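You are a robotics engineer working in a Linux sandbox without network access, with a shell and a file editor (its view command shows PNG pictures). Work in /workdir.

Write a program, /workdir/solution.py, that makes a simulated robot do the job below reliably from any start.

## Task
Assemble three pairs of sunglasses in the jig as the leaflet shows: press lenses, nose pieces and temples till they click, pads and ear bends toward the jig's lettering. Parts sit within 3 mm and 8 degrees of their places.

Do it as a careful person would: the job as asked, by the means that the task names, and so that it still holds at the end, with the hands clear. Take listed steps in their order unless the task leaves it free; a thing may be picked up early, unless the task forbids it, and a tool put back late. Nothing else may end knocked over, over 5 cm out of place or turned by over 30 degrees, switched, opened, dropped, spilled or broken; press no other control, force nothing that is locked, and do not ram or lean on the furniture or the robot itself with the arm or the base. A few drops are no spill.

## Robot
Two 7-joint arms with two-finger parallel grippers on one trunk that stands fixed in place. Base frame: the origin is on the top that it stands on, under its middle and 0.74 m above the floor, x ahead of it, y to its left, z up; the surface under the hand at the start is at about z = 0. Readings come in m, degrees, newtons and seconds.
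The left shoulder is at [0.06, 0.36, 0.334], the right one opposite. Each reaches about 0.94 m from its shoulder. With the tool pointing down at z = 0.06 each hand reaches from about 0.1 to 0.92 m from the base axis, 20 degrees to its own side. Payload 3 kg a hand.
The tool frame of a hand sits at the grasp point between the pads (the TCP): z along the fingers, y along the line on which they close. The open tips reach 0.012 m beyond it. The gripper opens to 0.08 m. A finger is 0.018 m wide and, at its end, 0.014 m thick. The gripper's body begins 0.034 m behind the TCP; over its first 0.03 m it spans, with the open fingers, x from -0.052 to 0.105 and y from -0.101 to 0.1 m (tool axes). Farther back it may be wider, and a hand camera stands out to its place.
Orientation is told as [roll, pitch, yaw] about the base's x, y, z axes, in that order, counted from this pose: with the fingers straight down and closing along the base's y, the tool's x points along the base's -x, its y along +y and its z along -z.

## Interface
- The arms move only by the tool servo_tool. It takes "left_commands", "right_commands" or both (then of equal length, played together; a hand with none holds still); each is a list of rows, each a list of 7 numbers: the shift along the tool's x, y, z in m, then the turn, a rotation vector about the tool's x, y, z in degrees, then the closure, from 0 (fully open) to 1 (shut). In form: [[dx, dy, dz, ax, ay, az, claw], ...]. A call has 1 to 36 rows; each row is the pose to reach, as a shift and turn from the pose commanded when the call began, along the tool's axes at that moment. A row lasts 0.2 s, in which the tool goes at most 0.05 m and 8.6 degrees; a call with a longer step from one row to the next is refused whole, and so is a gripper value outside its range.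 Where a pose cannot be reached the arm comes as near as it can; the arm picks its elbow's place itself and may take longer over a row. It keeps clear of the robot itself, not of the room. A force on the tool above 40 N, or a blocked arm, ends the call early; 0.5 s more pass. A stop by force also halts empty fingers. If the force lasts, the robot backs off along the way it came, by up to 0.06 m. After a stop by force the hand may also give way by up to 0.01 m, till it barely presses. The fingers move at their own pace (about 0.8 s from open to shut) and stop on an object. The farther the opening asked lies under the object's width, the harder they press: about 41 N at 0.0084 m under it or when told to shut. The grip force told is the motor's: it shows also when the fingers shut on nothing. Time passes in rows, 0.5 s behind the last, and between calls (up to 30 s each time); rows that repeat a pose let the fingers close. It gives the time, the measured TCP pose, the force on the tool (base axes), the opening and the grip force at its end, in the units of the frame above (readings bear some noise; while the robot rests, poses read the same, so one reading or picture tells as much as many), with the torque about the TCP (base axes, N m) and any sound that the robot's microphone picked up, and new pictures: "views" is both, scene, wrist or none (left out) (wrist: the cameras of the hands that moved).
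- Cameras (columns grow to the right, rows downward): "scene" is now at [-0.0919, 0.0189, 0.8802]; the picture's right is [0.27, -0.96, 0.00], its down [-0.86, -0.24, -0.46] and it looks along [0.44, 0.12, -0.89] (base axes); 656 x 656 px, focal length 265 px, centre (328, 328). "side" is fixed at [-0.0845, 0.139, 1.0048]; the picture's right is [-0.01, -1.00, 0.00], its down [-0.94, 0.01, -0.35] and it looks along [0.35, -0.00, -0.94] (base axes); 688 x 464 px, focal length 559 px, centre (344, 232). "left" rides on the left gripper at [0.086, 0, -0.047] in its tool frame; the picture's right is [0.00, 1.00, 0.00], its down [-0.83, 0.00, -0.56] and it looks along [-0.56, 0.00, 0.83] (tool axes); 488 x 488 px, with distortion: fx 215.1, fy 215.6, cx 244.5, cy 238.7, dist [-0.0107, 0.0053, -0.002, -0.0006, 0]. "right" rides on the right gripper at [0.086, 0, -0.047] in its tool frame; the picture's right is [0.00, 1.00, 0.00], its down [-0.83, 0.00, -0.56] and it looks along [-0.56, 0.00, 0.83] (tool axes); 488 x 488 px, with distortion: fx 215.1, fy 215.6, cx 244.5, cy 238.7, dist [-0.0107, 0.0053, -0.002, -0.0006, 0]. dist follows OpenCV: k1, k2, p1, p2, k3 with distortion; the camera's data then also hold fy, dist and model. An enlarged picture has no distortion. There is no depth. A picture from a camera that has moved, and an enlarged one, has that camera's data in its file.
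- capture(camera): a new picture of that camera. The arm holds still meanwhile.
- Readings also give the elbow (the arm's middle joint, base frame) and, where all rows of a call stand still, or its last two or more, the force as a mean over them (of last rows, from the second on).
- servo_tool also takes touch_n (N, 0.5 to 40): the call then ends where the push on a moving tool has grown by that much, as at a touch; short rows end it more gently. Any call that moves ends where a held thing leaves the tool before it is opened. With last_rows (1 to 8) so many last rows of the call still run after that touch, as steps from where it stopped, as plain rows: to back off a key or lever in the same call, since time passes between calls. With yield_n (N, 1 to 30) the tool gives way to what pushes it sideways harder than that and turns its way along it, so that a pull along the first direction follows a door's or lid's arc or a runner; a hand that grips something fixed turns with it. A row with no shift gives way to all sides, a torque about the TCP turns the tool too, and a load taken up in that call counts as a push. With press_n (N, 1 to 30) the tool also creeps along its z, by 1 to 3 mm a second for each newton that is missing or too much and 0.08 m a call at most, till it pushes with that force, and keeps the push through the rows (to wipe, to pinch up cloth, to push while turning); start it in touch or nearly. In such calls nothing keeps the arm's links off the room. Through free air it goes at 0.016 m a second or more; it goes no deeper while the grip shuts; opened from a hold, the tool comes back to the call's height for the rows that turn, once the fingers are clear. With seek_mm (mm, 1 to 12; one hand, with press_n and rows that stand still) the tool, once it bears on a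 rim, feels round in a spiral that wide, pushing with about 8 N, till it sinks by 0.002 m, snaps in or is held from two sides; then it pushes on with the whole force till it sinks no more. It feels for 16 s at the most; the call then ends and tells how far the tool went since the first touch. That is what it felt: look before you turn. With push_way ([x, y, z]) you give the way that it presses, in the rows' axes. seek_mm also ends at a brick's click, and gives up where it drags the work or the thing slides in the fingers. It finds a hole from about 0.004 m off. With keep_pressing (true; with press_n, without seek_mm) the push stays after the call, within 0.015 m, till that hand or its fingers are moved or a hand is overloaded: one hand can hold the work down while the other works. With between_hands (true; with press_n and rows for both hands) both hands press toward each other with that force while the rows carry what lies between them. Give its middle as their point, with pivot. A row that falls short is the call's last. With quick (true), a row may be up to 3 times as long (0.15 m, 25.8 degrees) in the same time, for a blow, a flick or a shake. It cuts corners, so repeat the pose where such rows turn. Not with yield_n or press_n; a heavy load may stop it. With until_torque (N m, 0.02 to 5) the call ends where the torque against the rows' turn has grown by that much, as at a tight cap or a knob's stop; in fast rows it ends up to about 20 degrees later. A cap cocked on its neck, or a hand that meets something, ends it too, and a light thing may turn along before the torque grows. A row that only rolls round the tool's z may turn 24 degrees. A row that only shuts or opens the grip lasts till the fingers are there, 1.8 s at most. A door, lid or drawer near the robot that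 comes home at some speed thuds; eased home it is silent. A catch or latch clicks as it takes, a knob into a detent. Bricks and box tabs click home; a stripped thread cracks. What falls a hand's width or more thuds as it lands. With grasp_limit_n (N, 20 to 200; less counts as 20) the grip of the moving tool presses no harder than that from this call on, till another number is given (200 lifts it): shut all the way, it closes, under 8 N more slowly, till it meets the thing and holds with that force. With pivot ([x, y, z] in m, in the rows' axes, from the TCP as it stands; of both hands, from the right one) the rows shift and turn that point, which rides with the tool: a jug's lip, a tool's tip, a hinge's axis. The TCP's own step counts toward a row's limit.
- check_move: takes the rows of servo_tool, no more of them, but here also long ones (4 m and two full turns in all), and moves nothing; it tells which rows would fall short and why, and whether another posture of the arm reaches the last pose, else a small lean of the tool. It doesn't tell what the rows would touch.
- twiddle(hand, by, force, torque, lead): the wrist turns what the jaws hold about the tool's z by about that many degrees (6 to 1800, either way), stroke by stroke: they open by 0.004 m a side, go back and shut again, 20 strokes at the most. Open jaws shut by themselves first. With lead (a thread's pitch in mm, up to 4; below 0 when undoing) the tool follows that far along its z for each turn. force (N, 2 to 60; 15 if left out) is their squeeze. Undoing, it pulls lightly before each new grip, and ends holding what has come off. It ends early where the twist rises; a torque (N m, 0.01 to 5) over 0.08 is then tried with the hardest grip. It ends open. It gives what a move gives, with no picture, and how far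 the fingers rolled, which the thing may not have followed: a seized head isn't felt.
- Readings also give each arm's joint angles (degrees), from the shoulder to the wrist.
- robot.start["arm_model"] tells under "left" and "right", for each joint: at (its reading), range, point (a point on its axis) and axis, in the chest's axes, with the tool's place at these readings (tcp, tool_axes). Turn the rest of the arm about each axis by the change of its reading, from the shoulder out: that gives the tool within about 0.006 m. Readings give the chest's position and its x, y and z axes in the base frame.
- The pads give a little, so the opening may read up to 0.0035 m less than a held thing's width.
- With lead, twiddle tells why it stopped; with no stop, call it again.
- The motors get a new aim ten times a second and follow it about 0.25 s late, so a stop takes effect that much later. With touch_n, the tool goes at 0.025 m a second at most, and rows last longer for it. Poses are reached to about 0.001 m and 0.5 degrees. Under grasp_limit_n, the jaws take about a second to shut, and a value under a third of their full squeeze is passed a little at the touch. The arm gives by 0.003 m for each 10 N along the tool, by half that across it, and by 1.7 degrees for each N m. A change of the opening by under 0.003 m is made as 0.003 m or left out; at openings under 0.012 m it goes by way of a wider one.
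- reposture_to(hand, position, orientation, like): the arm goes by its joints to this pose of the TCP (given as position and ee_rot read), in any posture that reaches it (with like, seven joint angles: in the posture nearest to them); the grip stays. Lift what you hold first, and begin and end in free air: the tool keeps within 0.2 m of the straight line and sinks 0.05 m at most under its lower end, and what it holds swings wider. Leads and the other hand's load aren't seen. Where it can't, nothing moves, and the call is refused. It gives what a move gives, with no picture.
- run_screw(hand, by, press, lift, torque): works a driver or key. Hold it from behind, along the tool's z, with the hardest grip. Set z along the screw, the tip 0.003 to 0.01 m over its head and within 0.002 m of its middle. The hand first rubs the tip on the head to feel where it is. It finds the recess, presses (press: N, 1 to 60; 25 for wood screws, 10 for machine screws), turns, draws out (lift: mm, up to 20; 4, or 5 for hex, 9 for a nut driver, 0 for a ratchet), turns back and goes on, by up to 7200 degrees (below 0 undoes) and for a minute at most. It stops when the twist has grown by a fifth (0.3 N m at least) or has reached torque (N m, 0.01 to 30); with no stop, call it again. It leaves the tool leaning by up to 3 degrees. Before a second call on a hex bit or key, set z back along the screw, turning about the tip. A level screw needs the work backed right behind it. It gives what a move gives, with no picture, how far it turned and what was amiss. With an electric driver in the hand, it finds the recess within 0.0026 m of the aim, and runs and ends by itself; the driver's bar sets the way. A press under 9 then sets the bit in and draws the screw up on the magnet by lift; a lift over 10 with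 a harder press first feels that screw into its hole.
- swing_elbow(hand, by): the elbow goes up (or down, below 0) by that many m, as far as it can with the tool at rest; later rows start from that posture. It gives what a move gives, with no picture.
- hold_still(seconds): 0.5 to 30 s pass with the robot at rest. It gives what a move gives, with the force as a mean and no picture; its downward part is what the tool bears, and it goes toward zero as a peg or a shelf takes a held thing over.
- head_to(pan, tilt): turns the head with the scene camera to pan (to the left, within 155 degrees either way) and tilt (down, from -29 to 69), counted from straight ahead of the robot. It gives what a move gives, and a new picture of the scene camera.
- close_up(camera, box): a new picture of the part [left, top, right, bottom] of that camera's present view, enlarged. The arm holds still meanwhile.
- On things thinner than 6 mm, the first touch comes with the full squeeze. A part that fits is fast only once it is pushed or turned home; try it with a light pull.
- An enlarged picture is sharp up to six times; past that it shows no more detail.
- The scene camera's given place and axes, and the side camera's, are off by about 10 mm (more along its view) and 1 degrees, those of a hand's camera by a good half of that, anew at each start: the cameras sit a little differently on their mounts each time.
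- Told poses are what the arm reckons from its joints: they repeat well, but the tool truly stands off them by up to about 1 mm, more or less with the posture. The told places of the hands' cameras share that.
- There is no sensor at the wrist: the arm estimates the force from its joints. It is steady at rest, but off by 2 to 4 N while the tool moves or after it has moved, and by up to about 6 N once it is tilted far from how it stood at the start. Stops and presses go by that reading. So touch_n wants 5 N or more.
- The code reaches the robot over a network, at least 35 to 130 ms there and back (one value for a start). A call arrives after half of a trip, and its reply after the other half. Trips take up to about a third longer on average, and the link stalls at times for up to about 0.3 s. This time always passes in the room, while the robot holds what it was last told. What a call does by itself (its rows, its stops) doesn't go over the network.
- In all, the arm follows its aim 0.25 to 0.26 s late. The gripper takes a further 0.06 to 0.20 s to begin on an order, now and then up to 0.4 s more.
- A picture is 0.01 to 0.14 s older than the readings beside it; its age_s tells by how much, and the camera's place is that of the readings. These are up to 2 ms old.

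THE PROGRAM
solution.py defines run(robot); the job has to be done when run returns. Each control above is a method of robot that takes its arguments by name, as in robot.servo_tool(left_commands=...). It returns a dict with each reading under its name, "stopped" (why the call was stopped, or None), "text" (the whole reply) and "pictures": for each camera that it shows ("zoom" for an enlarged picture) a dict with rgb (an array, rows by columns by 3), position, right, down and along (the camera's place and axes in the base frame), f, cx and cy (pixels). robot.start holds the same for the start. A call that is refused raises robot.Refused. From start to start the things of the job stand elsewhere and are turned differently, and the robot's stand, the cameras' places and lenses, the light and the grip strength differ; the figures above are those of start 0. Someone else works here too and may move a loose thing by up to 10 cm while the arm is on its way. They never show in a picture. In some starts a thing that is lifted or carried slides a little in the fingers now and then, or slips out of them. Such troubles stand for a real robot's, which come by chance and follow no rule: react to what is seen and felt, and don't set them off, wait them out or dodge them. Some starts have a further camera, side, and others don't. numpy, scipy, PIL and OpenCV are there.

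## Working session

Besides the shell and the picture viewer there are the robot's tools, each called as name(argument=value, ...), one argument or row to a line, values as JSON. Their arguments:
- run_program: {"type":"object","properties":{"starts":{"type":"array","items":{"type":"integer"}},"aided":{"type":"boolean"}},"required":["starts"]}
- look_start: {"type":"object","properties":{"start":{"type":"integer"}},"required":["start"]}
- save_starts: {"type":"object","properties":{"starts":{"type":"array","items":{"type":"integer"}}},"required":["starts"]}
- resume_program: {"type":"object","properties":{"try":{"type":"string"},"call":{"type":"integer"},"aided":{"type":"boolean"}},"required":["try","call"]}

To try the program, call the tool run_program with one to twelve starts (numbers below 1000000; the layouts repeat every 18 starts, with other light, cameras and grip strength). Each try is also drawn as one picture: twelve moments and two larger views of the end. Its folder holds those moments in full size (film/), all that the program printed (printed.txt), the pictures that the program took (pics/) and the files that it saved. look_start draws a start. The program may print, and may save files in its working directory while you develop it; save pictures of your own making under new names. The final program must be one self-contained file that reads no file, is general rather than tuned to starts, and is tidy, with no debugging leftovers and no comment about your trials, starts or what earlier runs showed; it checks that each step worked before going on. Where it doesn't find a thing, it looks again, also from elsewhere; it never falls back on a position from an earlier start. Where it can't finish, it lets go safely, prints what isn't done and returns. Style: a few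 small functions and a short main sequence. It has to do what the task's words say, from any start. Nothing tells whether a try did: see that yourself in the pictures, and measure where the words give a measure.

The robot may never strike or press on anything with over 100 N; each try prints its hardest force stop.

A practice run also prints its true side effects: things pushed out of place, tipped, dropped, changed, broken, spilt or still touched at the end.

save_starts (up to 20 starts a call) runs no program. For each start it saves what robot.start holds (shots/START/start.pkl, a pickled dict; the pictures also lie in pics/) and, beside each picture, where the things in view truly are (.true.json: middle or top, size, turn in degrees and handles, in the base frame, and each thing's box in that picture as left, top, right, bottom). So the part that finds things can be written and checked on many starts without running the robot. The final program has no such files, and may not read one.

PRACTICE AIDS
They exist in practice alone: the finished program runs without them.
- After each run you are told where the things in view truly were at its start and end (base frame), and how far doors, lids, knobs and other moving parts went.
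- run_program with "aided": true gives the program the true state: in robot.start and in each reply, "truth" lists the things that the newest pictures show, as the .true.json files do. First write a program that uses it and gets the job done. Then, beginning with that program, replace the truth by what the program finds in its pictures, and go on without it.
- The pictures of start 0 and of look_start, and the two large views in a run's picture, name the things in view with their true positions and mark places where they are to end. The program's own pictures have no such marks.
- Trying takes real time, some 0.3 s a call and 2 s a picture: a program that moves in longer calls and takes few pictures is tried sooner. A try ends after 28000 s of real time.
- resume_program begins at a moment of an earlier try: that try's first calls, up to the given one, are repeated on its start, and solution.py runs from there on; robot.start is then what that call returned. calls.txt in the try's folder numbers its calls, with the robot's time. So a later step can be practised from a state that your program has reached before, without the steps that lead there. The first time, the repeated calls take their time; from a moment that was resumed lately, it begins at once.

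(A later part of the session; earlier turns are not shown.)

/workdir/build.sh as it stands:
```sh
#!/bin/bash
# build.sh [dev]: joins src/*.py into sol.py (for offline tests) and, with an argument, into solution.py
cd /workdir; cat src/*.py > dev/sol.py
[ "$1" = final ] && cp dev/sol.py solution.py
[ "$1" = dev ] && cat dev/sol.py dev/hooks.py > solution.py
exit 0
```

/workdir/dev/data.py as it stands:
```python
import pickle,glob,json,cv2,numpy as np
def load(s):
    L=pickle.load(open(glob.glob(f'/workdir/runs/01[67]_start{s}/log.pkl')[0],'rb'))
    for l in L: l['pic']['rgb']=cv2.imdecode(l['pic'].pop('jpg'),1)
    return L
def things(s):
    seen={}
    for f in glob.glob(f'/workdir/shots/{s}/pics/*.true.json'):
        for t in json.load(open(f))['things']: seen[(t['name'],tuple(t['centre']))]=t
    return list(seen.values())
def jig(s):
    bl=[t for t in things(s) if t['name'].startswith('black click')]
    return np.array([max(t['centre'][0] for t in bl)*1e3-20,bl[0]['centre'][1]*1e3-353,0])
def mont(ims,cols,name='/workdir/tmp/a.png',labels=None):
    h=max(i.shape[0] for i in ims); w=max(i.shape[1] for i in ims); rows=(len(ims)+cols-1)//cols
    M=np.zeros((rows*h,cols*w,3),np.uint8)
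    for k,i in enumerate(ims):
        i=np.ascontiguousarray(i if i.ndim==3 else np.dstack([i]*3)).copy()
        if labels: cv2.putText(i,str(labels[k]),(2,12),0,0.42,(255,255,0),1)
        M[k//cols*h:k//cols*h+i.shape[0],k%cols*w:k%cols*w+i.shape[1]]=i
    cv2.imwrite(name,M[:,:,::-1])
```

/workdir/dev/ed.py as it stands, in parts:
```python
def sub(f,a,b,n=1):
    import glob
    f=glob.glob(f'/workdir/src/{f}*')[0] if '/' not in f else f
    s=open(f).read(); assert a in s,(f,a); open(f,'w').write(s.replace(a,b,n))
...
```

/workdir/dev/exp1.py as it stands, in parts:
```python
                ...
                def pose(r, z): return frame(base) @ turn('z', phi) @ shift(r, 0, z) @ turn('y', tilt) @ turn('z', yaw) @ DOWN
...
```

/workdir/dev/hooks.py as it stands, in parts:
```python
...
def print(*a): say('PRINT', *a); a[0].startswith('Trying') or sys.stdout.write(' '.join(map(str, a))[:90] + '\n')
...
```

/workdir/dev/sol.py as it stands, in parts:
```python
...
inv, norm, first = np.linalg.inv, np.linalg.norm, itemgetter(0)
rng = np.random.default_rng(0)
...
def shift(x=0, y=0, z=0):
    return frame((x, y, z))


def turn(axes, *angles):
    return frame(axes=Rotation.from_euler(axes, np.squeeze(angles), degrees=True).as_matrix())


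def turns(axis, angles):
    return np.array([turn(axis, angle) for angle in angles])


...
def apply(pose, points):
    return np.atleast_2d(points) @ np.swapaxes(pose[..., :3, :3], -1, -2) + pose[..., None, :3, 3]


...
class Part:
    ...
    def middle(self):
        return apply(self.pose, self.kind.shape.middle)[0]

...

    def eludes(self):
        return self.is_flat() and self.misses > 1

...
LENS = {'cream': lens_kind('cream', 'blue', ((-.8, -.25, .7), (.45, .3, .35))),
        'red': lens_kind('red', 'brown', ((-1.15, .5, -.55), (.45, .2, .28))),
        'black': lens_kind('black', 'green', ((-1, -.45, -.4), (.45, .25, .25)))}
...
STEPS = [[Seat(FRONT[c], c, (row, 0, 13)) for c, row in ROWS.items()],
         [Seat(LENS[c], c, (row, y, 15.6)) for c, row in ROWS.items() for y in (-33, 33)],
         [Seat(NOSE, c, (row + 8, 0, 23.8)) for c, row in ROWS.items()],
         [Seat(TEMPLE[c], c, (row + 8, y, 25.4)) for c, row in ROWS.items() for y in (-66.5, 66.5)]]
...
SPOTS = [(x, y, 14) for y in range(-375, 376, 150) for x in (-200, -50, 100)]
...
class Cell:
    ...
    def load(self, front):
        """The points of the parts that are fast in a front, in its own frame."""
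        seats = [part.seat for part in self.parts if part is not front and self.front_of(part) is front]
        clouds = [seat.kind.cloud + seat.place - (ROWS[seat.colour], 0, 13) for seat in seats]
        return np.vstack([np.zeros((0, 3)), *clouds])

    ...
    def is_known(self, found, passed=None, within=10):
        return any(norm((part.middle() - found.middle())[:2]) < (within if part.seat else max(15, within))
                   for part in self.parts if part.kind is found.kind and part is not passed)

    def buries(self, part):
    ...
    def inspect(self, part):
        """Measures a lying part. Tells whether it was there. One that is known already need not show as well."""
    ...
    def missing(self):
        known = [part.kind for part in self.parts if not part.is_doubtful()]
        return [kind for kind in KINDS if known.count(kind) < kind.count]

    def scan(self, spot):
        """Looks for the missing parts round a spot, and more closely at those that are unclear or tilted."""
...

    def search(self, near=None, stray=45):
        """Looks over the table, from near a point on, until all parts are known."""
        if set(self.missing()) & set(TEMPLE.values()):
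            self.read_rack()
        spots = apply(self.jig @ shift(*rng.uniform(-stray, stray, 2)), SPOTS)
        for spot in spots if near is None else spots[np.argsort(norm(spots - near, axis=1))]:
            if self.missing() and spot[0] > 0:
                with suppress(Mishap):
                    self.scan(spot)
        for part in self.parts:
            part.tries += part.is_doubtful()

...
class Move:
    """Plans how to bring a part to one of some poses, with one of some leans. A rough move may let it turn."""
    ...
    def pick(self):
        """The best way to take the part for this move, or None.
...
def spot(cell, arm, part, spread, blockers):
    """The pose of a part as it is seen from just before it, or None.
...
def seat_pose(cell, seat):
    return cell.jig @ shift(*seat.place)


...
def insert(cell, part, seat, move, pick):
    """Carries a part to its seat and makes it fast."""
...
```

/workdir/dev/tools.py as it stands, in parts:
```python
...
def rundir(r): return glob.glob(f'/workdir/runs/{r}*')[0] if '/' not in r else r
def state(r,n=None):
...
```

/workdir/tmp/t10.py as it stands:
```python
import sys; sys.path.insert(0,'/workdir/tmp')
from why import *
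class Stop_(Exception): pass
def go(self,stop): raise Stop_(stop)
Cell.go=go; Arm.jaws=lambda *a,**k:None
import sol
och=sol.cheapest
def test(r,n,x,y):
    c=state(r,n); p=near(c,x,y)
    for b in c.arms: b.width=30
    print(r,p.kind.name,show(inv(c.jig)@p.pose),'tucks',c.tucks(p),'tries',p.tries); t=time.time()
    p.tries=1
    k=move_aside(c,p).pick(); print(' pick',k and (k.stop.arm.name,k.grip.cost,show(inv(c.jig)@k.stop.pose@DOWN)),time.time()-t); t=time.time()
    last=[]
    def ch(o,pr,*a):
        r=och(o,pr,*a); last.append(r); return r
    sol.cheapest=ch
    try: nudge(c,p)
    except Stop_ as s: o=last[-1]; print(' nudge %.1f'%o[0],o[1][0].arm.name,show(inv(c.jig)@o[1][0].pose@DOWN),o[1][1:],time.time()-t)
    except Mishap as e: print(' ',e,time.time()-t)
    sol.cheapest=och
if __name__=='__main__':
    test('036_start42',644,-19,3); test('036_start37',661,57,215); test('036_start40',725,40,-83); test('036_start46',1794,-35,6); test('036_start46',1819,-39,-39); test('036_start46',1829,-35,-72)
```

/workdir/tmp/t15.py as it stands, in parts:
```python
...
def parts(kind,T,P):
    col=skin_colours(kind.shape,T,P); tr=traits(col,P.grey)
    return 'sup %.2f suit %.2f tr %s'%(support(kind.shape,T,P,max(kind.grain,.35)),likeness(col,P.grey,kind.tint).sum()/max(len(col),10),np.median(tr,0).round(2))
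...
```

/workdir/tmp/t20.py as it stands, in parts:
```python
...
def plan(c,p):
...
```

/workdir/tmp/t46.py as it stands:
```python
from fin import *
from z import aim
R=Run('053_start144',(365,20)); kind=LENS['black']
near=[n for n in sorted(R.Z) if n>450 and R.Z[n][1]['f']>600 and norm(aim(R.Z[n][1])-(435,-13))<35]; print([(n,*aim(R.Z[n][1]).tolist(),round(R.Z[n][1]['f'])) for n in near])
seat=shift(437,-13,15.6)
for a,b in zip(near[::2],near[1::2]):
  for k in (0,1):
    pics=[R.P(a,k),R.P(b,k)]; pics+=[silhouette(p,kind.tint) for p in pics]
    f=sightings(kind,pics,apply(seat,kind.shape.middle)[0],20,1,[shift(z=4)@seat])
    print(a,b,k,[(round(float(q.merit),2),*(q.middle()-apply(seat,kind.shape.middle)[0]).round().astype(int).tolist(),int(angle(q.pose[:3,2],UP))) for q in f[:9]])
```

```bash
cd /workdir; cat src/50_arm.py; for s in 144 149 150; do echo == $s; cat runs/053_start$s/printed.txt | head -40; done
```

```text
# ---------------------------------------------------------------- the arms

class Mishap(Exception):
    """A step did not go as meant."""


class Gone(Mishap):
    """A part is no longer where it was."""

    def __init__(self, part, how):
        super().__init__(f'a {part.kind.name} {how}')
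        self.part = part


def persist(step, *arguments):
    """Does a step, in up to three tries."""
    for _ in range(2):
        try:
            return step(*arguments)
        except Mishap as mishap:
            print(f'Trying again: {mishap}.')
    return step(*arguments)


class Chain:
    """The kinematics of one arm."""

    def __init__(self, start, name):
        model = start['arm_model'][name]
        chest = frame(np.multiply(start['chest position'], 1000), np.transpose(start['chest axes']))
        self.points = apply(chest, np.multiply(model['point'], 1000))
        self.axes = unit(model['axis'] @ chest[:3, :3].T)
        self.tool = chest @ frame(np.multiply(model['tcp'], 1000), np.transpose(model['tool_axes']))
        self.rest = np.array(model['at'])
        self.low, self.high = np.transpose(model['range']) + [[4], [-4]]
        self.low[1] = -60       # the arm is not to swing back, where nothing is known of the room

    def forward(self, joints):
        """For rows of joint angles: the tool's poses, and points on and directions of the joints' axes."""
        turns = Rotation.from_rotvec((self.axes * (joints - self.rest)[:, :, None]).reshape(-1, 3), degrees=True)
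        axes, offset, points, ways = np.eye(3)[None].repeat(len(joints), 0), 0, [], []
        for point, axis, rotation in zip(self.points, self.axes, turns.as_matrix().reshape(-1, 7, 3, 3).swapaxes(0, 1)):
            points.append(axes @ point + offset)
            ways.append(axes @ axis)
            axes = axes @ rotation
            offset = points[-1] - axes @ point
        return frame(offset, axes) @ self.tool, np.stack(points, 1), np.stack(ways, 1)

    def solve(self, pose, joints, rounds=30):
        """Moves rows of joint angles toward a tool pose. Returns them, and which of them reach it."""
        for _ in range(rounds):
            tools, points, ways = self.forward(joints)
            angles = Rotation.from_matrix(pose[:3, :3] @ tools[:, :3, :3].swapaxes(1, 2)).as_rotvec()
            errors = np.c_[place(pose) - place(tools), 200 * angles]
            if np.abs(errors).max() < .5:
                break
            effects = np.concatenate([np.cross(ways, place(tools)[:, None] - points), 200 * ways], 2)
            weights = np.tile([1, 1, .3, 1, 1, 1, 1], (len(joints), 1))
            for _ in range(2):
                weighted = effects * weights[:, :, None]
                pulls = np.linalg.solve(weighted.swapaxes(1, 2) @ effects + 100 * np.eye(6), errors[:, :, None])
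                steps = np.degrees(weighted @ pulls)[:, :, 0]
                weights = np.where(np.where(steps < 0, joints <= self.low, joints >= self.high), .001, weights)
            joints = np.clip(joints + steps / np.maximum(1, np.abs(steps).max(1)[:, None] / 25), self.low, self.high)
        return joints, np.abs(errors).max(1) < 1

    def postures(self, pose):
        """Rows of joint angles that reach a tool pose."""
        sign, (x, y, _) = self.axes[0, 2], place(pose) - self.points[0]
        bends = [(0, 0, 40), (25, 0, 40), (-25, 0, 40), (0, 70, 15), (0, -70, 15)]
        bends += [(elbow, wrist, -15) for elbow in (-30, 0, 30) for wrist in (-140, 140)]
        seeds = np.array([(sign * np.degrees(np.arctan2(y, x)), 10, a, 130, b, c, 0) for a, b, c in bends])
        roll = inv(self.forward(seeds)[0]) @ pose
        seeds[:, 6] = (sign * np.degrees(np.arctan2(roll[:, 1, 0] - roll[:, 0, 1], roll[:, 0, 0] + roll[:, 1, 1]))
                       + 225) % 360 - 225
        joints, reached = self.solve(pose, seeds)
        return joints[reached]

    def strain(self, joints):
        """How awkward postures are: twisted, or near the joints' ends."""
        room = np.minimum(joints - self.low, self.high - joints)
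        return np.abs(joints[:, 4]) / 100 + np.abs(joints[:, 2]) / 60 + np.maximum(0, 1.5 - room / 8).sum(1)

    def plainest(self, pose):
        """The least awkward posture that reaches a tool pose, or the first one where none does."""
        return min(self.postures(pose), key=lambda joints: self.strain(joints[None])[0], default=self.rest)

    def bones(self, joints):
        """The middles of balls that fill the arm from the shoulder to the wrist, for rows of joint angles."""
        tools, points, ways = (np.swapaxes(array, 0, 1) for array in self.forward(joints))
        shoulder = [points[1] + side * ways[1] for side in (-70, 0, 70)]
        elbow = [points[2], points[3] - 55 * ways[3], points[3] + 55 * ways[3]]
        forearm = np.linspace(points[3], points[4], 5)
        bulge = forearm[3:] + 72 * np.sign(self.axes[0, 2]) * ways[5]      # the two arms mirror each other
        wrist = [*bulge, points[6] - 107 * tools[:3, :, 2].T, points[6]]
        return np.stack([*shoulder, *np.linspace(points[1], points[2], 4)[1:-1], *elbow, *forearm, *wrist], 1)


def hand_boxes(narrow, wide):
    """The room that the hand takes with its jaws between two openings, as low and high corners in the tool frame."""
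    boxes = [(-24, -105, -100, 24, 105, -32), (-36, -50, -110, 36, 50, -42), (-48, -48, -200, 48, 48, -97),
             (-56, -19, -88, -28, 19, -40), (30, -21, -103, 113, 21, -42)]
    for half, inner, outer, back, tip in ((5.5, 0, 14.5, 0, 12), (8.8, 0, 15, -7, 9.5), (10, 8, 21, -16, -6),
                                          (10.5, 13, 27, -37, -16)):
        near, far = narrow / 2 + inner, wide / 2 + outer
        boxes += [(-half, near, back, half, far, tip), (-half, -far, back, half, -near, tip)]
    return np.reshape(boxes, (-1, 2, 3))


@cache
def hand_cloud(narrow, wide, step):
    return Shape(*[box(*corners.T.ravel()) for corners in hand_boxes(narrow, wide)]).cloud(step)


BALL = 70 * unit(Shape(box(-1, 1, -1, 1, -1, 1)).cloud(.5))


def camera_pose(shot):
    axes = Rotation.from_matrix(np.transpose([shot['right'], shot['down'], shot['along']])).as_matrix()
    return frame(np.multiply(shot['position'], 1000), axes)


class Arm:
    """One arm with its gripper and camera."""

    def __init__(self, robot, name):
        self.robot, self.name, self.chain = robot, name, Chain(robot.start, name)
        self.lens = robot.start['pictures'][name]
        self.mount, self.grey, self.claw, self.snapped = np.eye(4), 160, 0, False
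        self.held, self.grip, self.failures, self.trail = None, None, [], []
        self.read(robot.start)
        self.aim, self.camera = self.pose, inv(self.pose) @ camera_pose(self.lens)
        self.base = self.chain.points[0, :2]
        self.foot = Shape(solid(lathe(*self.base, [(100, 0), (100, 20), (82, 50), (82, 420)], 40))).cloud(15)
        self.parking = shift(350, self.base[1], 700) @ DOWN
        self.parked = self.chain.plainest(self.parking)

    def read(self, reply):
        position, angles = np.multiply(reply[f'{self.name}_position'], 1000), reply[f'{self.name}_ee_rot']
        self.pose = frame(position) @ turn('xyz', *angles) @ DOWN
        self.joints = np.array(reply[f'{self.name}_joint angles'])
        self.width, self.push = reply[f'{self.name}_gripper_width'] * 1000, reply[f'{self.name}_contact_force'][2]
        self.snapped |= 'snap' in reply['text']
        if self.held:
            self.held.pose = self.pose @ inv(self.grip.pose)
            if self.width < 1.2 or 'left the tool' in reply['text']:
                part, self.held, self.aim = self.held, None, self.pose
                raise Gone(part, 'slipped out of the fingers')
            if self.width < self.grip.width - (6 if self.grip.rough else self.held.kind.leeway):
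                self.grip, self.aim = self.grip._replace(width=self.width, rough=True), self.pose
                raise Mishap(f'a {self.held.kind.name} has turned in the fingers')
        return reply

    def body(self, joints):
        """Points on the arm and its hand in a posture."""
        bones, tool = self.chain.bones(joints[None])[0], self.chain.forward(joints[None])[0][0]
        return np.vstack([self.foot, *bones[:, None] + BALL, apply(tool, hand_cloud(0, 80, 15))])

    def play(self, poses, **options):
        """Leads the tool through poses, one a row."""
        rows = np.c_[twist(inv(self.aim) @ np.array(poses)) / ([1000] * 3 + [1] * 3), np.full(len(poses), self.claw)]
        try:
            reply = self.read(self.robot.servo_tool(**{f'{self.name}_commands': rows.tolist()}, **options))
        except self.robot.Refused:
            raise Mishap(f'the {self.name} arm refused a move') from None
        strayed = reply['stopped'] or norm(place(poses[-1]) - place(self.pose)) > 1.5
        self.aim = self.pose if strayed else poses[-1]
        return reply

    def glide(self, goal, step=12, **options):
        """Moves the tool in a straight line."""
        way = twist(inv(self.aim) @ goal)
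        count = int(np.clip(np.ceil(max(norm(way[:3]) / step, norm(way[3:]) / 4)), 1, 35))
        return self.play([*self.aim @ untwist(np.linspace(0, way, count + 1)[1:]), goal], **options)

    def lower(self, goal):
        """Moves over a pose, then gently down to it or to a touch. Returns how far above it the tool ends."""
        self.glide(shift(z=self.aim[2, 3] - goal[2, 3]) @ goal)
        if self.aim[2, 3] - goal[2, 3] < 25 or not self.glide(shift(z=18) @ goal, 4, touch_n=8)['stopped']:
            self.glide(goal, 1.2, touch_n=6)
        return self.pose[2, 3] - goal[2, 3]

    def rise(self, height):
        """Lifts the tool straight up to a height."""
        for _ in range(2):
            if self.pose[2, 3] < height - 3:
                self.glide(shift(z=height - self.aim[2, 3]) @ self.aim, 8)

    def jaws(self, opening, **options):
        """Opens or shuts the fingers, and goes on if a jolt halts them."""
        claw = float(np.clip(1 - opening / 80, 0, 1))
        if claw != self.claw or options:
            self.claw = claw
            if self.play([self.aim] * 2, **options)['stopped']:
                self.play([self.aim] * 2, **options)

    def release(self, opening):
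        """Slackens the grip before it opens, so that the pads do not flick a light part away."""
        self.held = None
        self.jaws(self.width)
        self.jaws(opening)

    def press(self):
        """Pushes down harder and harder, then eases off. Tells whether something snapped.

        The arm gives sideways as it pushes. Bare fingertips are led back, or they would drag the part round."""
        way, start = (-self.aim[2, :3]).tolist(), self.pose
        pushes = [(0, dict(press_n=force, push_way=way)) for force in range(6, 31, 4)] + [(1.2, {}), (1, {}), (4, {})]
        for depth, options in pushes:
            x, y, _ = place(start - self.pose) * (self.held is None)
            if self.snapped or self.play([shift(x, y, -depth) @ self.aim] * 4, **options)['stopped']:
                break
        if self.push > 8:
            self.glide(shift(z=(self.push - 4) / 3) @ self.aim, 1.5)
        return self.snapped

    def swing(self, joints, pose=None, halve=True):
        """Goes by the joints to a posture, or leads the tool along the same way. Tells whether it got there."""
        pose = self.chain.forward(joints[None])[0][0] if pose is None else pose
        goal = dict(position=(place(pose) / 1000).tolist(), orientation=roll_pitch_yaw(pose @ DOWN).tolist())
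        try:
            reply = self.read(self.robot.reposture_to(hand=self.name, like=joints.tolist(), **goal))
            self.aim = self.pose if reply['stopped'] else pose
        except self.robot.Refused:
            if np.abs(joints - self.joints)[[2, 4]].max() > 30:
                return halve and self.swing((self.joints + joints) / 2, None, False) and self.swing(joints, pose, False)
            reply = self.play([*self.chain.forward(np.linspace(self.joints, joints, 31)[1:-1])[0], pose, pose])
        if reply['stopped']:
            self.failures.append(pose)
            raise Mishap(f'the {self.name} arm was stopped on its way')
        return norm(place(self.pose) - place(pose)) < 5

    def straighten(self):
        """Lifts the tool straight up, clear of the work, and meanwhile draws the elbow in, away from any wall."""
        top = shift(z=450 - self.pose[2, 3]) @ self.pose
        for pose, joints in zip(np.linspace(self.pose, top, 5), np.linspace(self.joints, self.chain.plainest(top), 5)):
            if pose[2, 3] > self.pose[2, 3] + 5:
                self.swing(joints, pose)

    def outline(self):
        """The hand as a (shape, pose) pair."""
        return Shape(*finger_solids(self.width), box(-21, 21, -102, 102, -100, -36)), self.pose

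    def snap(self, point=None, radius=0, blockers=()):
        """An enlarged picture of what lies within a radius of a point, or of the whole view."""
        lens, size = self.lens, len(self.lens['rgb'])
        corner, side = np.zeros(2), size
        if point is not None:
            local = apply(inv(self.pose @ self.camera @ self.mount), point)[0]
            side = np.clip(2 * lens['f'] * radius * norm(local) / local[2] ** 2, size / 6, size)
            corner = np.clip(local[:2] / local[2] * lens['f'] + (lens['cx'], lens['cy']) - side / 2, 0, size - side)
        window = [int(v) for v in (*corner, *corner + side)]
        shot = self.robot.close_up(camera=self.name, box=window)['pictures']['zoom']
        return Picture(shot['rgb'], camera_pose(shot) @ self.mount, shot['f'], np.array([shot['cx'], shot['cy']]) - .5,
                       self.grey, [self.outline(), *blockers])


== 144
Trying again: a green lens slipped out of the fingers.
Trying again: the left arm found no way.
Trying again: the left arm found no way.
Trying again: a green lens was not found.
Trying again: the left arm found no way.
Trying again: the left arm found no way.
Trying again: a green lens was not found.
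Trying again: a green lens was not found.
Trying again: a green lens was not found.
Stopped: gave up on a green lens.
Not done: green lens of the black pair, nose piece of the cream pair, nose piece of the red pair, nose piece of the black pair, cream temple of the cream pair, cream temple of the cream pair, red temple of the red pair, red temple of the red pair, black temple of the black pair, black temple of the black pair
== 149
Trying again: a green lens slipped out of the fingers.
Trying again: the fingers missed a green lens.
Trying again: a green lens is no longer where it was.
Trying again: the fingers missed a nose piece.
Trying again: a nose piece is no longer where it was.
Trying again: a nose piece cannot be moved from where it lies.
Trying again: a nose piece cannot be moved from where it lies.
Trying again: a nose piece cannot be moved from where it lies.
Trying again: the left arm found no way.
Trying again: the left arm found no way.
Trying again: a nose piece cannot be moved from where it lies.
Trying again: a nose piece cannot be moved from where it lies.
Trying again: a nose piece cannot be moved from where it lies.
Trying again: a nose piece cannot be moved from where it lies.
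Trying again: a nose piece cannot be moved from where it lies.
Trying again: a nose piece cannot be moved from where it lies.
Trying again: a nose piece cannot be moved from where it lies.
Trying again: a nose piece cannot be moved from where it lies.
Trying again: a nose piece cannot be moved from where it lies.
Trying again: a nose piece cannot be moved from where it lies.
Trying again: a nose piece cannot be moved from where it lies.
Trying again: a nose piece cannot be moved from where it lies.
Trying again: the left arm found no way.
Trying again: the left arm found no way.
Trying again: a nose piece cannot be moved from where it lies.
Trying again: a nose piece cannot be moved from where it lies.
Trying again: a nose piece cannot be moved from where it lies.
Trying again: a nose piece cannot be moved from where it lies.
Trying again: a nose piece cannot be moved from where it lies.
Trying again: a nose piece cannot be moved from where it lies.
Trying again: a nose piece cannot be moved from where it lies.
Trying again: a nose piece cannot be moved from where it lies.
Trying again: a nose piece cannot be moved from where it lies.
Trying again: a nose piece cannot be moved from where it lies.
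Trying again: a nose piece cannot be moved from where it lies.
Trying again: a nose piece cannot be moved from where it lies.
Trying again: a nose piece cannot be moved from where it lies.
Stopped: gave up on a nose piece.
Not done: nose piece of the black pair, cream temple of the cream pair, cream temple of the cream pair, red temple of the red pair, red temple of the red pair, black temple of the black pair, black temple of the black pair
== 150
Trying again: a nose piece slipped out of the fingers.
Trying again: a nose piece does not lie on its seat.
Trying again: a nose piece did not click.
Trying again: a nose piece slipped out of the fingers.
Trying again: a nose piece did not click.
Trying again: a nose piece is no longer where it was.
Trying again: a nose piece was not found.
Trying again: a nose piece was not found.
Trying again: the left arm found no way.
Trying again: the left arm found no way.
Trying again: the left arm found no way.
Trying again: the left arm found no way.
Trying again: a nose piece was not found.
Stopped: gave up on a nose piece.
Not done: nose piece of the red pair, cream temple of the cream pair, cream temple of the cream pair, red temple of the red pair, red temple of the red pair, black temple of the black pair, black temple of the black pair
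```

```bash
cd /workdir/tmp; cat fin.py; cat z.py; (timeout 200 python -u t46.py > t46.out 2>&1 &) ; sleep 45; cat t46.out
```

```text
# replay helpers for final-build runs
import sys; sys.path.insert(0,'/workdir/dev'); sys.path.insert(0,'/workdir/tmp')
from tools import *
from z import zooms
CAM=state('046_start119').arms[0].camera
class Run:
    def __init__(s,r,jig):
        s.Z={n:(f,j) for n,t,f,j in zooms(r)}; s.jig=shift(*jig); s.M=[]
        ns=[n for n in sorted(s.Z)[:30] if 395<s.Z[n][1]['f']<410]
        for part in (ns[:6],ns[6:12]):
            views=[];g=[]
            for n in part:
                p=s.P(n); pose=fit(JIG,s.jig,[p],(8,8,8,1,1,1,4),.8); pose=polish(JIG,pose,[p],(10,10,10,3,3,3,0),.55); views.append((p.camera,pose)); g.append(np.median(skin_colours(NESTS,pose,p),0))
            mount,j=solve_mount(s.jig,views,[])
            n=min(k for k in s.Z if k>part[-1]); picture=s.P(n); fingers=Shape(*finger_solids(30)); picture.camera=CAM
            pose=fit(fingers,picture.camera@inv(picture.camera@mount),[picture],(1,1,1,1,1,1,0),.2)
            pose=polish(fingers,pose,[picture],(5,5,5,2,2,2,0),.15)
            m,j=solve_mount(s.jig,views,[(picture.camera,pose)]); s.M.append((m,np.median(g,0),j,s.Z[part[0]][1]['f']))
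            print(part,show(m),show(j))
    def P(s,n,k=None):
        f,j=s.Z[n]; m,g=(np.eye(4),160) if k is None else s.M[k][:2]
        return Picture(np.ascontiguousarray(cv2.imread(f)[:,:,::-1]),camera_pose(j)@m,j['f'],np.array([j['cx'],j['cy']])-.5,g)
import sys; sys.path.insert(0,'/workdir/dev')
import glob,json,cv2,numpy as np
from data import mont
def zooms(r):
    d=glob.glob(f'/workdir/runs/{r}*')[0]
    fs=sorted(glob.glob(d+'/pics/*_zoom.png'),key=lambda f:int(f.split('/')[-1].split('_')[0]))
    calls=[l.split() for l in open(d+'/calls.txt') if 'close_up' in l]
    return [(int(c[0]),float(c[1]),f,json.load(open(f[:-3]+'json'))) for c,f in zip(calls,fs)]
def aim(j,z=.02):
    p=np.array(j['position']); d=np.array(j['along'])+(244-j['cx'])/j['f']*np.array(j['right'])+(244-j['cy'])/j['f']*np.array(j['down'])
    return ((p+d*(z-p[2])/d[2])*1e3)[:2].round().astype(int)
if __name__=='__main__':
    Z=zooms(sys.argv[1]); a,b=map(float,sys.argv[2:4]); step=int(sys.argv[4]) if len(sys.argv)>4 else 1; size=int(sys.argv[5]) if len(sys.argv)>5 else 200
    S=[z for z in Z if a<=z[1]<=b][::step][:(1400//size)*6]
    mont([cv2.resize(cv2.imread(f)[:,:,::-1],(size,size),interpolation=cv2.INTER_AREA) for _,_,f,_ in S],1400//size,labels=['%d %ds %s'%(n,t,aim(j)) for n,t,_,j in S]); print(len(S),S[-1][:2])
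[19, 22, 25, 27, 29, 32] [ 2.6 -3.8 -4. ] [-0.2  0.1  0.2] [364.6  20.1   0.7] [ 0.   0.  -0.2]
[36, 44, 47, 50, 52, 54] [ 3.8 -2.7 15.3] [-0.5 -0.7  1.9] [365.2  20.2   1.6] [ 0.   0.  -2.1]
[(455, 421, -16, 912), (461, 409, -19, 998), (463, 413, -4, 912), (466, 425, -18, 998), (574, 448, -18, 904), (577, 457, -32, 998), (674, 449, -16, 904), (679, 460, -20, 998), (681, 466, -20, 912), (684, 450, -39, 991), (878, 427, -15, 912), (883, 425, -19, 997), (893, 453, -9, 912), (896, 440, -21, 989)]
455 461 0 [(0.21, 2, -1, -4, 23), (0.21, -6, 0, 5, 16), (0.2, 2, -1, -4, 23), (0.2, 2, 0, -5, 23), (0.2, 2, 0, -5, 24), (0.19, 2, 0, -5, 23), (0.19, 2, -1, -5, 21), (0.19, 2, 0, -5, 23), (0.19, 1, -1, -3, 20)]
455 461 1 [(0.18, -4, 1, 3, 6), (0.17, -4, 1, 3, 7), (0.17, -4, 1, 3, 6), (0.17, -4, 1, 3, 7), (0.16, -4, 1, 3, 5), (0.16, -4, 0, 3, 7), (0.15, -2, -7, 1, 46), (0.15, -2, -6, -6, 25), (0.15, -5, 1, 4, 4)]
463 466 0 [(0.17, -6, -8, 0, 19), (0.17, -6, -8, 0, 18), (0.17, -6, -7, -1, 16), (0.16, -6, -7, -1, 16), (0.16, -6, -7, -2, 13), (0.16, -6, 11, -6, 18), (0.15, -6, 11, -6, 19), (0.15, -6, 11, -7, 19), (0.15, -6, 10, -4, 4)]
```

```bash
cd /workdir; cat tmp/t46.out; for s in 140 141 142 143 144 146 147 148 149 150; do echo $s $(stat -c '%y' runs/053_start$s/printed.txt | cut -c12-19) $(wc -l < runs/053_start$s/calls.txt) $(tail -1 runs/053_start$s/calls.txt | cut -c1-30); done; cat dev/ed.py; cat tmp/t45.py; cat src/60_plan.py
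```

```text
[19, 22, 25, 27, 29, 32] [ 2.6 -3.8 -4. ] [-0.2  0.1  0.2] [364.6  20.1   0.7] [ 0.   0.  -0.2]
[36, 44, 47, 50, 52, 54] [ 3.8 -2.7 15.3] [-0.5 -0.7  1.9] [365.2  20.2   1.6] [ 0.   0.  -2.1]
[(455, 421, -16, 912), (461, 409, -19, 998), (463, 413, -4, 912), (466, 425, -18, 998), (574, 448, -18, 904), (577, 457, -32, 998), (674, 449, -16, 904), (679, 460, -20, 998), (681, 466, -20, 912), (684, 450, -39, 991), (878, 427, -15, 912), (883, 425, -19, 997), (893, 453, -9, 912), (896, 440, -21, 989)]
455 461 0 [(0.21, 2, -1, -4, 23), (0.21, -6, 0, 5, 16), (0.2, 2, -1, -4, 23), (0.2, 2, 0, -5, 23), (0.2, 2, 0, -5, 24), (0.19, 2, 0, -5, 23), (0.19, 2, -1, -5, 21), (0.19, 2, 0, -5, 23), (0.19, 1, -1, -3, 20)]
455 461 1 [(0.18, -4, 1, 3, 6), (0.17, -4, 1, 3, 7), (0.17, -4, 1, 3, 6), (0.17, -4, 1, 3, 7), (0.16, -4, 1, 3, 5), (0.16, -4, 0, 3, 7), (0.15, -2, -7, 1, 46), (0.15, -2, -6, -6, 25), (0.15, -5, 1, 4, 4)]
463 466 0 [(0.17, -6, -8, 0, 19), (0.17, -6, -8, 0, 18), (0.17, -6, -7, -1, 16), (0.16, -6, -7, -1, 16), (0.16, -6, -7, -2, 13), (0.16, -6, 11, -6, 18), (0.15, -6, 11, -6, 19), (0.15, -6, 11, -7, 19), (0.15, -6, 10, -4, 4)]
463 466 1 [(0.21, 0, 3, -4, 13), (0.21, 0, 3, -5, 14), (0.21, -8, 3, 9, 18), (0.2, -7, 3, 8, 21), (0.19, -2, 4, -6, 9), (0.19, 1, 4, -5, 17), (0.19, -4, 1, -2, 2), (0.19, 1, 3, -5, 24), (0.19, 1, 3, -5, 23)]
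574 577 0 [(0.16, -7, -3, -2, 17), (0.14, -7, -4, -2, 18), (0.13, -9, -3, 6, 27), (0.13, -8, 3, 4, 49), (0.13, -7, -5, -3, 20), (0.12, -9, 3, 9, 23), (0.12, -6, -4, -8, 14), (0.12, -8, 3, 9, 22), (0.11, -8, 1, -1, 15)]
140 04:50:52 932 932 1709.5 s reposture_to
141 04:47:19 833 833 1555.2 s reposture_to
142 05:01:16 1202 1202 2244.1 s reposture_to
143 04:55:27 1039 1039 1906.6 s reposture_to
144 04:55:46 953 953 1790.0 s reposture_to
146 04:58:33 1046 1046 1991.0 s reposture_to
147 04:48:24 838 838 1516.0 s reposture_to
148 05:02:10 1182 1182 2215.6 s reposture_to
149 05:50:40 2383 2383 4856.0 s reposture_to
150 05:20:24 1570 1570 3020.7 s reposture_to
def sub(f,a,b,n=1):
    import glob
    f=glob.glob(f'/workdir/src/{f}*')[0] if '/' not in f else f
    s=open(f).read(); assert a in s,(f,a); open(f,'w').write(s.replace(a,b,n))
def between(f,a,b,new):
    import glob
    f=glob.glob(f'/workdir/src/{f}*')[0] if '/' not in f else f
    s=open(f).read(); i=s.index(a); j=s.index(b,i+1) if b else len(s); open(f,'w').write(s[:i]+new+s[j:])
import sys; sys.path.insert(0,'/workdir/tmp')
from t20 import *
def st(r,x,y,yaw,rest=0,gone=0):
    d=rundir(r); ns=sorted(int(f.split('/')[-1][:-4]) for f in glob.glob(d+'/s/*.pkl'))
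    for n in ns[::-1]:
        S=pickle.load(open(f'{d}/s/{n}.pkl','rb'))
        if any(p[0]=='nose piece' and not p[3] for p in S['parts']): break
    c=state(r,n); p=next(q for q in c.parts if q.kind is NOSE and not q.seat)
    lying=NOSE.rests[rest]@shift(*-NOSE.shape.middle); p.pose=shift(x,y,-apply(lying,NOSE.cloud)[:,2].min())@turn('z',yaw)@lying; p.tries=3
    for q in sorted([q for q in c.parts if q.stands()],key=lambda q:q.pose[0,3])[:gone]: c.parts.remove(q)
    for b in c.arms: b.joints,b.pose,b.aim,b.width=b.parked,b.parking,b.parking,30
    print(r,show(c.jig),x,y,yaw,gone); return c,p
if __name__=='__main__':
    for g in (0,3): plan(*st('048_start117',174,355,0,0,g))
    for a in ((44,85,0,2),(-10,125,0,0),(10,125,90,0),(30,90,45,0)): plan(*st('046_start132',*a))
# ---------------------------------------------------------------- planning

Stop = namedtuple('Stop', 'arm pose hover joints')
CORNERS = np.indices((2, 2, 2)).reshape(3, -1).T
PALM = np.vstack([low + CORNERS[1::2] * (high - low) for low, high in hand_boxes(0, 0)[:5]])
KNUCKLES, BERTH = ((0, -62, -70), (0, 62, -70)), 141.5     # the robot keeps these that far from its feet's axes


def clearance(poses, boxes, obstacles, cap=15, table=0):
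    """For each pose of some boxes, their distance from the table and from obstacle points, up to a cap."""
    room = np.full(len(poses), float(cap))
    for low, high in boxes:
        corners = apply(poses, low + CORNERS * (high - low)).reshape(len(poses), 8, 3)
        room = np.minimum(room, corners[:, :, 2].min(1) - table)
        near = obstacles
        for axis in (2, 1, 0):
            span = corners[..., axis]
            near = near[(near[:, axis] > span.min() - cap) & (near[:, axis] < span.max() + cap)]
        if len(near):
            beyond = np.abs(apply(shift(*-(low + high) / 2) @ inv(poses), near)) - (high - low) / 2
            room = np.minimum(room, (norm(np.maximum(beyond, 0), axis=2) + np.minimum(beyond.max(2), 0)).min(1))
    return room


def relief(things, shave=2):
    """A function that tells how far points lie above the table, or above (shape, pose) pairs shaved at their sides."""
    heights = np.zeros((2000, 2000), np.float32)
    triangles = np.vstack([apply(pose, shape.triangles) for shape, pose in things])
    for corners in triangles[np.argsort(triangles[:, :, 2].mean(1))]:
        cv2.fillConvexPoly(heights, np.int32(corners[:, :2] + 1000.5), corners[:, 2].mean())
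    heights = cv2.erode(heights, np.ones((2 * shave + 1, 2 * shave + 1)))
    return lambda points: points[..., 2] - sample(heights, points[..., :2] + 1000)


class Room:
    """The free room round one arm, among obstacle points."""

    def __init__(self, arm, obstacles):
        self.arm, self.points = arm, obstacles
        self.tall = KDTree(obstacles[(obstacles[:, 2] > 23) & (norm(obstacles[:, :2] - arm.base, axis=1) > 105)])

    def around_arm(self, joints):
        """For each row of joint angles, the distance of the elbow, forearm and wrist from everything."""
        bones = self.arm.chain.bones(joints)[:, 5:]
        beside = np.hypot(norm(bones[:, :, :2] - self.arm.base * (1, -1), axis=2), np.maximum(bones[:, :, 2] - 400, 0))
        nearest, _ = self.tall.query(bones, distance_upper_bound=80)
        return np.min([bones[:, :, 2] - 25, beside - 102, nearest], (0, 2)) - 58

    def around_hand(self, poses, cap=15):
        """For each tool pose, the distance of the hand as it is now, with its load, from everything."""
        arm = self.arm
        room = clearance(poses, hand_boxes(arm.width, arm.width), self.points, cap)
        if arm.held:
            room = np.minimum(room, clearance(poses @ inv(arm.grip.pose), arm.held.kind.box, self.points, cap))
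        return room

    def along(self, path):
        """For each row of joint angles, the distances of the hand with its load and of the arm from everything."""
        pieces = np.array_split(self.arm.chain.forward(path)[0], len(path) // 10 + 1)
        return np.c_[np.concatenate([self.around_hand(poses) for poses in pieces]), self.around_arm(path)]

    def posture(self, pose, hover, joints_before):
        """The cheapest (cost, Stop) that lets the arm go straight between a hover pose and a pose."""
        chain = self.arm.chain
        high = chain.postures(hover) if norm(place(pose) - chain.points[0]) < 1000 else []
        if not len(high):
            return None
        low, usable = chain.solve(pose, high)
        room = self.around_arm(np.vstack([high, low])).reshape(2, -1).min(0)
        usable &= (np.abs(high - low).max(1) < 40) & (room > 0) & (np.maximum(np.abs(high), np.abs(low))[:, 2] < 47)
        costs = (chain.strain(high) + chain.strain(low)) / 2 + np.abs(high - joints_before).max(1) / 300
        costs = np.where(usable, costs + np.maximum(0, 1 - room / 20), np.inf)
        return (costs.min(), Stop(self.arm, pose, hover, high[costs.argmin()])) if usable.any() else None

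    def approach(self, pose, hand, joints_before, load=None, load_pose=None):
        """The cheapest (cost, Stop) for coming straight down to a pose with the boxes of a hand and of its load."""
        points = self.points[norm(self.points[:, :2] - place(pose)[:2], axis=1) < 240]
        if clearance(pose[None], hand, points, 1)[0] < .2:
            return None
        line = frame(np.outer(np.arange(8, 210, 8), UP))
        way = room = clearance(line @ pose, hand, points)
        if load is not None:
            overhead = points[points[:, 2] > max(35, place(pose)[2] - 20)]
            way = np.minimum(way, clearance(line @ load_pose, load, overhead, table=-np.inf))
            room = np.minimum(room, clearance(line @ load_pose, load, points))
        room = np.where(np.minimum.accumulate(way) > .2, room, 0)[4:]
        heights = np.nonzero(room > np.clip(room.max() - 1, 5, 12))[0] + 4
        offer = self.posture(pose, line[heights[0]] @ pose, joints_before) if len(heights) else None
        snugness = 2 - clearance(shift(z=2) @ pose[None], hand, points, 2)[0]
        return offer and (offer[0] + heights[0] / 15 + 1.2 * snugness, offer[1])


def cheapest(options, price, enough=4):
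    """Prices (estimate, option) pairs, the most hopeful first. Returns the best (cost, result), or None."""
    offers = []
    for estimate, option in sorted(options, key=first):
        if len(offers) >= enough or estimate >= min(map(first, offers), default=np.inf):
            break
        if offer := price(*option):
            offers.append((estimate + offer[0], offer[1]))
    return min(offers, key=first, default=None)


def reach_estimate(arm, poses):
    """A rough cost of tool poses, from their lean, their distances from the shoulders and the failures near them."""
    bases, ends = arm.base * [(1, 1), (1, -1)], apply(poses, KNUCKLES)
    own, other = (norm(place(poses)[..., :2] - base, axis=-1) for base in bases)
    clear = np.all([(norm(ends[..., :2] - base, axis=-1) > BERTH) | (ends[..., 2] > 450) for base in bases], (0, -1))
    failures = sum((norm(place(poses - old), axis=-1) < 30) & (norm((poses - old)[..., :3, :3], axis=(-2, -1)) < .4)
                   for old in arm.failures)
    awkward = np.maximum(0, 330 - own) / 50 + np.maximum(0, own - 680) / 80 + np.maximum(0, 300 - other) / 100
    lean = angle(-poses[..., :3, 2], UP)
    usable = clear & (lean < 82) & (lowest(poses, PALM) > 0) & (failures < 2)
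    return np.where(usable, lean / 25 + awkward + 3 * failures, np.inf)


def waypoints(route, step):
    """The postures along a route after its first, at most a step apart in each joint but the last."""
    counts = np.ceil(np.abs(np.diff(route, axis=0) * ([1] * 6 + [.6])).max(1) / step + 1e-9).astype(int)
    return np.vstack([np.linspace(a, b, count + 1)[1:] for a, b, count in zip(route, route[1:], counts)])


def stepping_stones(arm, goal):
    """Yields postures to go by on the way to a goal, the plainest first: the way it came is one."""
    def lifted(joints, height):
        pose = arm.chain.forward(joints[None])[0][0]
        return arm.chain.solve(shift(z=max(0, height - pose[2, 3])) @ pose, joints[None], 8)[0][0]

    for height in (100, 160, 230, 320, 420):
        yield from (lifted(joints, height) for joints in (arm.joints, goal, (arm.joints + goal) / 2))
    yield from arm.trail
    for _ in range(300):
        blend = rng.dirichlet((.5, .5, .2)) @ (arm.joints, goal, arm.parked) + rng.normal(size=7) * rng.uniform(3, 25)
        yield lifted(np.clip(blend, arm.chain.low, arm.chain.high), rng.uniform(50, 400))


def find_route(room, goal, plain=True):
    """A list of postures that leads clear of everything from the arm's present one to a goal, or None."""
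    def clear(a, b):
        return all((room.along(waypoints([a, b], step)) > need).all() for step in (8, 1.5))

    start = room.arm.joints
    need = np.minimum(room.along(np.array([start, goal])).min(0) - 3, 10)
    if plain and clear(start, goal):
        return [start, goal]
    trees = [[start]], [[goal]]
    for stone in islice(stepping_stones(room.arm, goal), 0 if plain else 15, None):
        nearest = [sorted(tree, key=lambda path: norm(path[-1] - stone) + 40 * len(path))[:3] for tree in trees]
        links = [next((path + [stone] for path in paths if clear(path[-1], stone)), None) for paths in nearest]
        if all(links):
            return links[0] + links[1][-2::-1]
        for tree, link in zip(trees, links):
            tree += [link] if link else []
    return None


def travel(stop, room):
    """Takes the arm to the stop's hover pose by a way that is clear of the obstacles."""
    for plain in (True, False, False):
        route = find_route(room, stop.joints, plain)
        if route and all(stop.arm.swing(joints) for joints in waypoints(route, 45)[:-1]):
            if stop.arm.swing(stop.joints, stop.hover):
                stop.arm.trail = [*route[-2::-1], *stop.arm.trail][:12]
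                return
    stop.arm.failures.append(stop.pose)
    raise Mishap(f'the {stop.arm.name} arm found no way')
```

```bash
cd /workdir; pkill -f t46.py; tail -8 tmp/t46.out | cut -c1-200; for d in runs/0[345]*_start*; do s=${d##*start}; m=$((s%18)); if [ $m = 5 -o $m = 9 ] && [ -d $d/s ]; then echo $d $(ls $d/s | wc -l); fi; done; cat tmp/t20.py | head -30; for d in runs/04[3-9]*_start* runs/05*_start*; do if grep -q "All parts" $d/printed.txt; then echo $(tail -1 $d/calls.txt | awk '{print $2}') $d; fi; done | sort -n | tail -8
```

```text
[36, 44, 47, 50, 52, 54] [ 3.8 -2.7 15.3] [-0.5 -0.7  1.9] [365.2  20.2   1.6] [ 0.   0.  -2.1]
[(455, 421, -16, 912), (461, 409, -19, 998), (463, 413, -4, 912), (466, 425, -18, 998), (574, 448, -18, 904), (577, 457, -32, 998), (674, 449, -16, 904), (679, 460, -20, 998), (681, 466, -20, 912), (6
455 461 0 [(0.21, 2, -1, -4, 23), (0.21, -6, 0, 5, 16), (0.2, 2, -1, -4, 23), (0.2, 2, 0, -5, 23), (0.2, 2, 0, -5, 24), (0.19, 2, 0, -5, 23), (0.19, 2, -1, -5, 21), (0.19, 2, 0, -5, 23), (0.19, 1, -1,
455 461 1 [(0.18, -4, 1, 3, 6), (0.17, -4, 1, 3, 7), (0.17, -4, 1, 3, 6), (0.17, -4, 1, 3, 7), (0.16, -4, 1, 3, 5), (0.16, -4, 0, 3, 7), (0.15, -2, -7, 1, 46), (0.15, -2, -6, -6, 25), (0.15, -5, 1, 4,
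463 466 0 [(0.17, -6, -8, 0, 19), (0.17, -6, -8, 0, 18), (0.17, -6, -7, -1, 16), (0.16, -6, -7, -1, 16), (0.16, -6, -7, -2, 13), (0.16, -6, 11, -6, 18), (0.15, -6, 11, -6, 19), (0.15, -6, 11, -7, 19),
463 466 1 [(0.21, 0, 3, -4, 13), (0.21, 0, 3, -5, 14), (0.21, -8, 3, 9, 18), (0.2, -7, 3, 8, 21), (0.19, -2, 4, -6, 9), (0.19, 1, 4, -5, 17), (0.19, -4, 1, -2, 2), (0.19, 1, 3, -5, 24), (0.19, 1, 3, -
574 577 0 [(0.16, -7, -3, -2, 17), (0.14, -7, -4, -2, 18), (0.13, -9, -3, 6, 27), (0.13, -8, 3, 4, 49), (0.13, -7, -5, -3, 20), (0.12, -9, 3, 9, 23), (0.12, -6, -4, -8, 14), (0.12, -8, 3, 9, 22), (0.1
574 577 1 [(0.25, -4, 1, 4, 12), (0.25, -4, 1, 4, 11), (0.25, -4, 1, 4, 12), (0.25, -4, 1, 4, 12), (0.25, -4, 1, 4, 13), (0.24, -4, 1, 4, 13), (0.24, -4, 1, 4, 12), (0.24, -4, 1, 4, 12), (0.24, -4, 1,
runs/030_start41 20
runs/030_start45 7
runs/033_start41 24
runs/033_start45 7
runs/036_start45 7
runs/037_start59 36
runs/038_start59 14
runs/038_start81 26
runs/039_start77 14
runs/039_start95 22
runs/039_start99 26
runs/041_start77 15
import sys; sys.path.insert(0,'/workdir/tmp')
from t10 import *
import t10
def setup(x,y,yaw,z=0.3):
    c=state('039_start91',260); p=near(c,-145,370)
    p.pose=c.jig@shift(x,y,z)@turn('z',yaw); p.tries=1
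    for b in c.arms: b.joints,b.pose,b.aim,b.width=b.parked,b.parking,b.parking,30
    return c,p
def plan(c,p):
    t=time.time(); k=move_aside(c,p).pick(); print(' pick',k and (k.stop.arm.name,k.grip.cost,show(inv(c.jig)@k.stop.pose@DOWN)),'%.1f'%(time.time()-t)); t=time.time()
    last=[]
    def ch(o,pr,*a):
        r=och(o,pr,*a); last.append(r); return r
    sol.cheapest=ch
    try: nudge(c,p)
    except Stop_ as s:
        o=last[-1]; print(' nudge %.1f'%o[0],o[1][0].arm.name,show(inv(c.jig)@o[1][0].pose@DOWN),o[1][1:],o[1][0].joints.round(),'%.1f'%(time.time()-t)); k=k or o[1][0]
    except Mishap as e: print(' ',e,time.time()-t)
    sol.cheapest=och
    return k
if __name__=='__main__':
    c,p=setup(-158,355,-44); print(show(c.jig)); s=plan(c,p); table(c,p,rough=True)
2114.2 runs/051_start139
2115.4 runs/049_start116
2159.3 runs/043_start106
2215.6 runs/053_start148
2239.6 runs/043_start113
2244.1 runs/053_start142
3165.3 runs/052_start40
3574.1 runs/051_start136grep: runs/047_start117/printed.txt: No such file or directory
```

```bash
cd /workdir; cat > tmp/e54.py <<'EOF'
import sys; sys.path.insert(0,'/workdir/dev')
from ed import *
sub('70','''        return any(norm((part.middle() - found.middle())[:2]) < (within if part.seat else max(15, within))
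                   for part in self.parts if part.kind is found.kind and part is not passed)
''','''        """Tells whether a sighting is that of a known part. Only its height tells a lens from the one it lies on."""
        return any(norm((part.middle() - found.middle())[:2]) < (within if part.seat else max(15, within))
                   for part in self.parts if part.kind is found.kind and part is not passed
                   and not (passed in self.parts and passed.lies_on(part) and found.lies_on(part)))
''')
sub('40','''    def eludes(self):''','''    def lies_on(self, seated):
        x, y, z = self.middle() - seated.middle()
        return seated.seat and self.kind in LENS.values() and np.hypot(x, y) < 12 and z > 2.5

    def eludes(self):''')
sub('70','''    def search(self, near=None, stray=45):
        """Looks over the table, from near a point on, until all parts are known."""''','''    def scan_lenses(self):
        """Looks for a missing lens on the seated one of its kind, from which it hardly stands out."""
        for seated in [part for part in self.parts if part.seat and part.kind in {*LENS.values()} & {*self.missing()}]:
            self.parts.append(part := Part(seated.kind, shift(z=4) @ seated.pose, 0))
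            found = False
            with suppress(Mishap):
                found = self.inspect(part) and part.lies_on(seated)
            if not found:
                self.parts.remove(part)

    def search(self, near=None, stray=45):
        """Looks over the table, from near a point on, until all parts are known."""''')
sub('70','''        spots = apply(self.jig @ shift(*rng.uniform(-stray, stray, 2)), SPOTS)
''','''        spots = np.maximum(apply(self.jig @ shift(*rng.uniform(-stray, stray, 2)), SPOTS), (25, -np.inf, 0))
''')
sub('70','''            if self.missing() and spot[0] > 0:
                with suppress(Mishap):
                    self.scan(spot)
''','''            if self.missing():
                with suppress(Mishap):
                    self.scan(spot)
        self.scan_lenses()
''')
EOF
python tmp/e54.py && ./build.sh && cd tmp && sed -i "s/048_start117/039_start99/" t45.py && cat > t47.py <<'EOF'
import sys; sys.path.insert(0,'/workdir/tmp')
from t20 import *
r='046_start119'; d=rundir(r); ns=sorted(int(f.split('/')[-1][:-4]) for f in glob.glob(d+'/s/*.pkl'))
for n in ns[::-1]:
    S=pickle.load(open(f'{d}/s/{n}.pkl','rb'))
    if any('lens' in p[0] and not p[3] for p in S['parts']): break
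for off,tilt in (((-5,1,4),-12),((-5,1,4),12),((3,4,4),0)):
    c=state(r,n); p=next(q for q in c.parts if 'lens' in q.kind.name and not q.seat); f=next(q for q in c.parts if q.kind is p.kind and q.seat)
    p.pose=shift(*off)@f.pose@turn('y',tilt); p.tries=1; p.may_have_tumbled=True
    for b in c.arms: b.joints,b.pose,b.aim,b.width,b.held=b.parked,b.parking,b.parking,30,None
    print(p.kind.name,p.lies_on(f) and True,c.is_known(p,p),c.is_known(p),c.is_known(f,p))
    seat=next(s for s in STEPS[1] if s.kind is p.kind and s!=f.seat)
    t=time.time(); k=Move(c,p,seat_pose(c,seat)[None],turns('x',p.kind.leans)).pick(); print(' direct',k and k.grip.cost,'%.1f'%(time.time()-t))
    plan(c,p)
EOF
(timeout 170 python -u t45.py > t45.out 2>&1 &); timeout 120 python -u t47.py; cat t45.out
```

```text
green lens True False True True
 direct None 1.4
 pick ('left', np.float64(10.719944069469948), '[ 69.1 -32.4  33.2] [  0.  -24.  -30.1]') 7.6
 nudge 9.4 left [102.6 -32.6  32.9] [-0.   0.  -0.1] (array([-45.,   0.,   0.]), 0) [ 46.  30.   0. 119.  -0.  31.  46.] 0.9
green lens True False True True
 direct None 1.4
 pick ('left', np.float64(9.482973167035315), '[ 64.6 -32.   33.6] [ 0.  12.  -0.1]') 5.1
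 nudge 11.0 left [ 31.4 -31.6  32.9] [-0.   0.  -0.1] (array([70.,  0.,  0.]), 0) [ 51.  25.   0. 129.  -0.  26.  51.] 0.7
green lens True False True True
 direct 3.0 0.6
 pick ('left', 3.0, '[ 75.  -29.   32.2] [  0.  -0. -90.]') 3.7
 nudge 14.5 left [ 75.2 -29.   34.6] [-0.   0.  -0.1] (array([-37.59,  13.68,   0.  ]), 4) [ 48.  27.   0. 124.  -0.  29.  48.] 3.8
039_start99 [315.6 -80.2   0.3] [ 0.   0.  -0.1] 174 355 0 0
 pick None 2.3
039_start99 [315.6 -80.2   0.3] [ 0.   0.  -0.1] 174 355 0 3
 pick None 2.1
 nudge 28.7 right [-131.5  437.7   23.5] [  0.  -30.  150.1] (array([37.59, 13.68,  0.  ]), 4) [ 42.  54.  41.  90.  -5.  39. -79.] 1.7
046_start132 [314.4 170.    0.6] [ 0.   0.  -0.3] 44 85 0 0
 pick None 5.6
```

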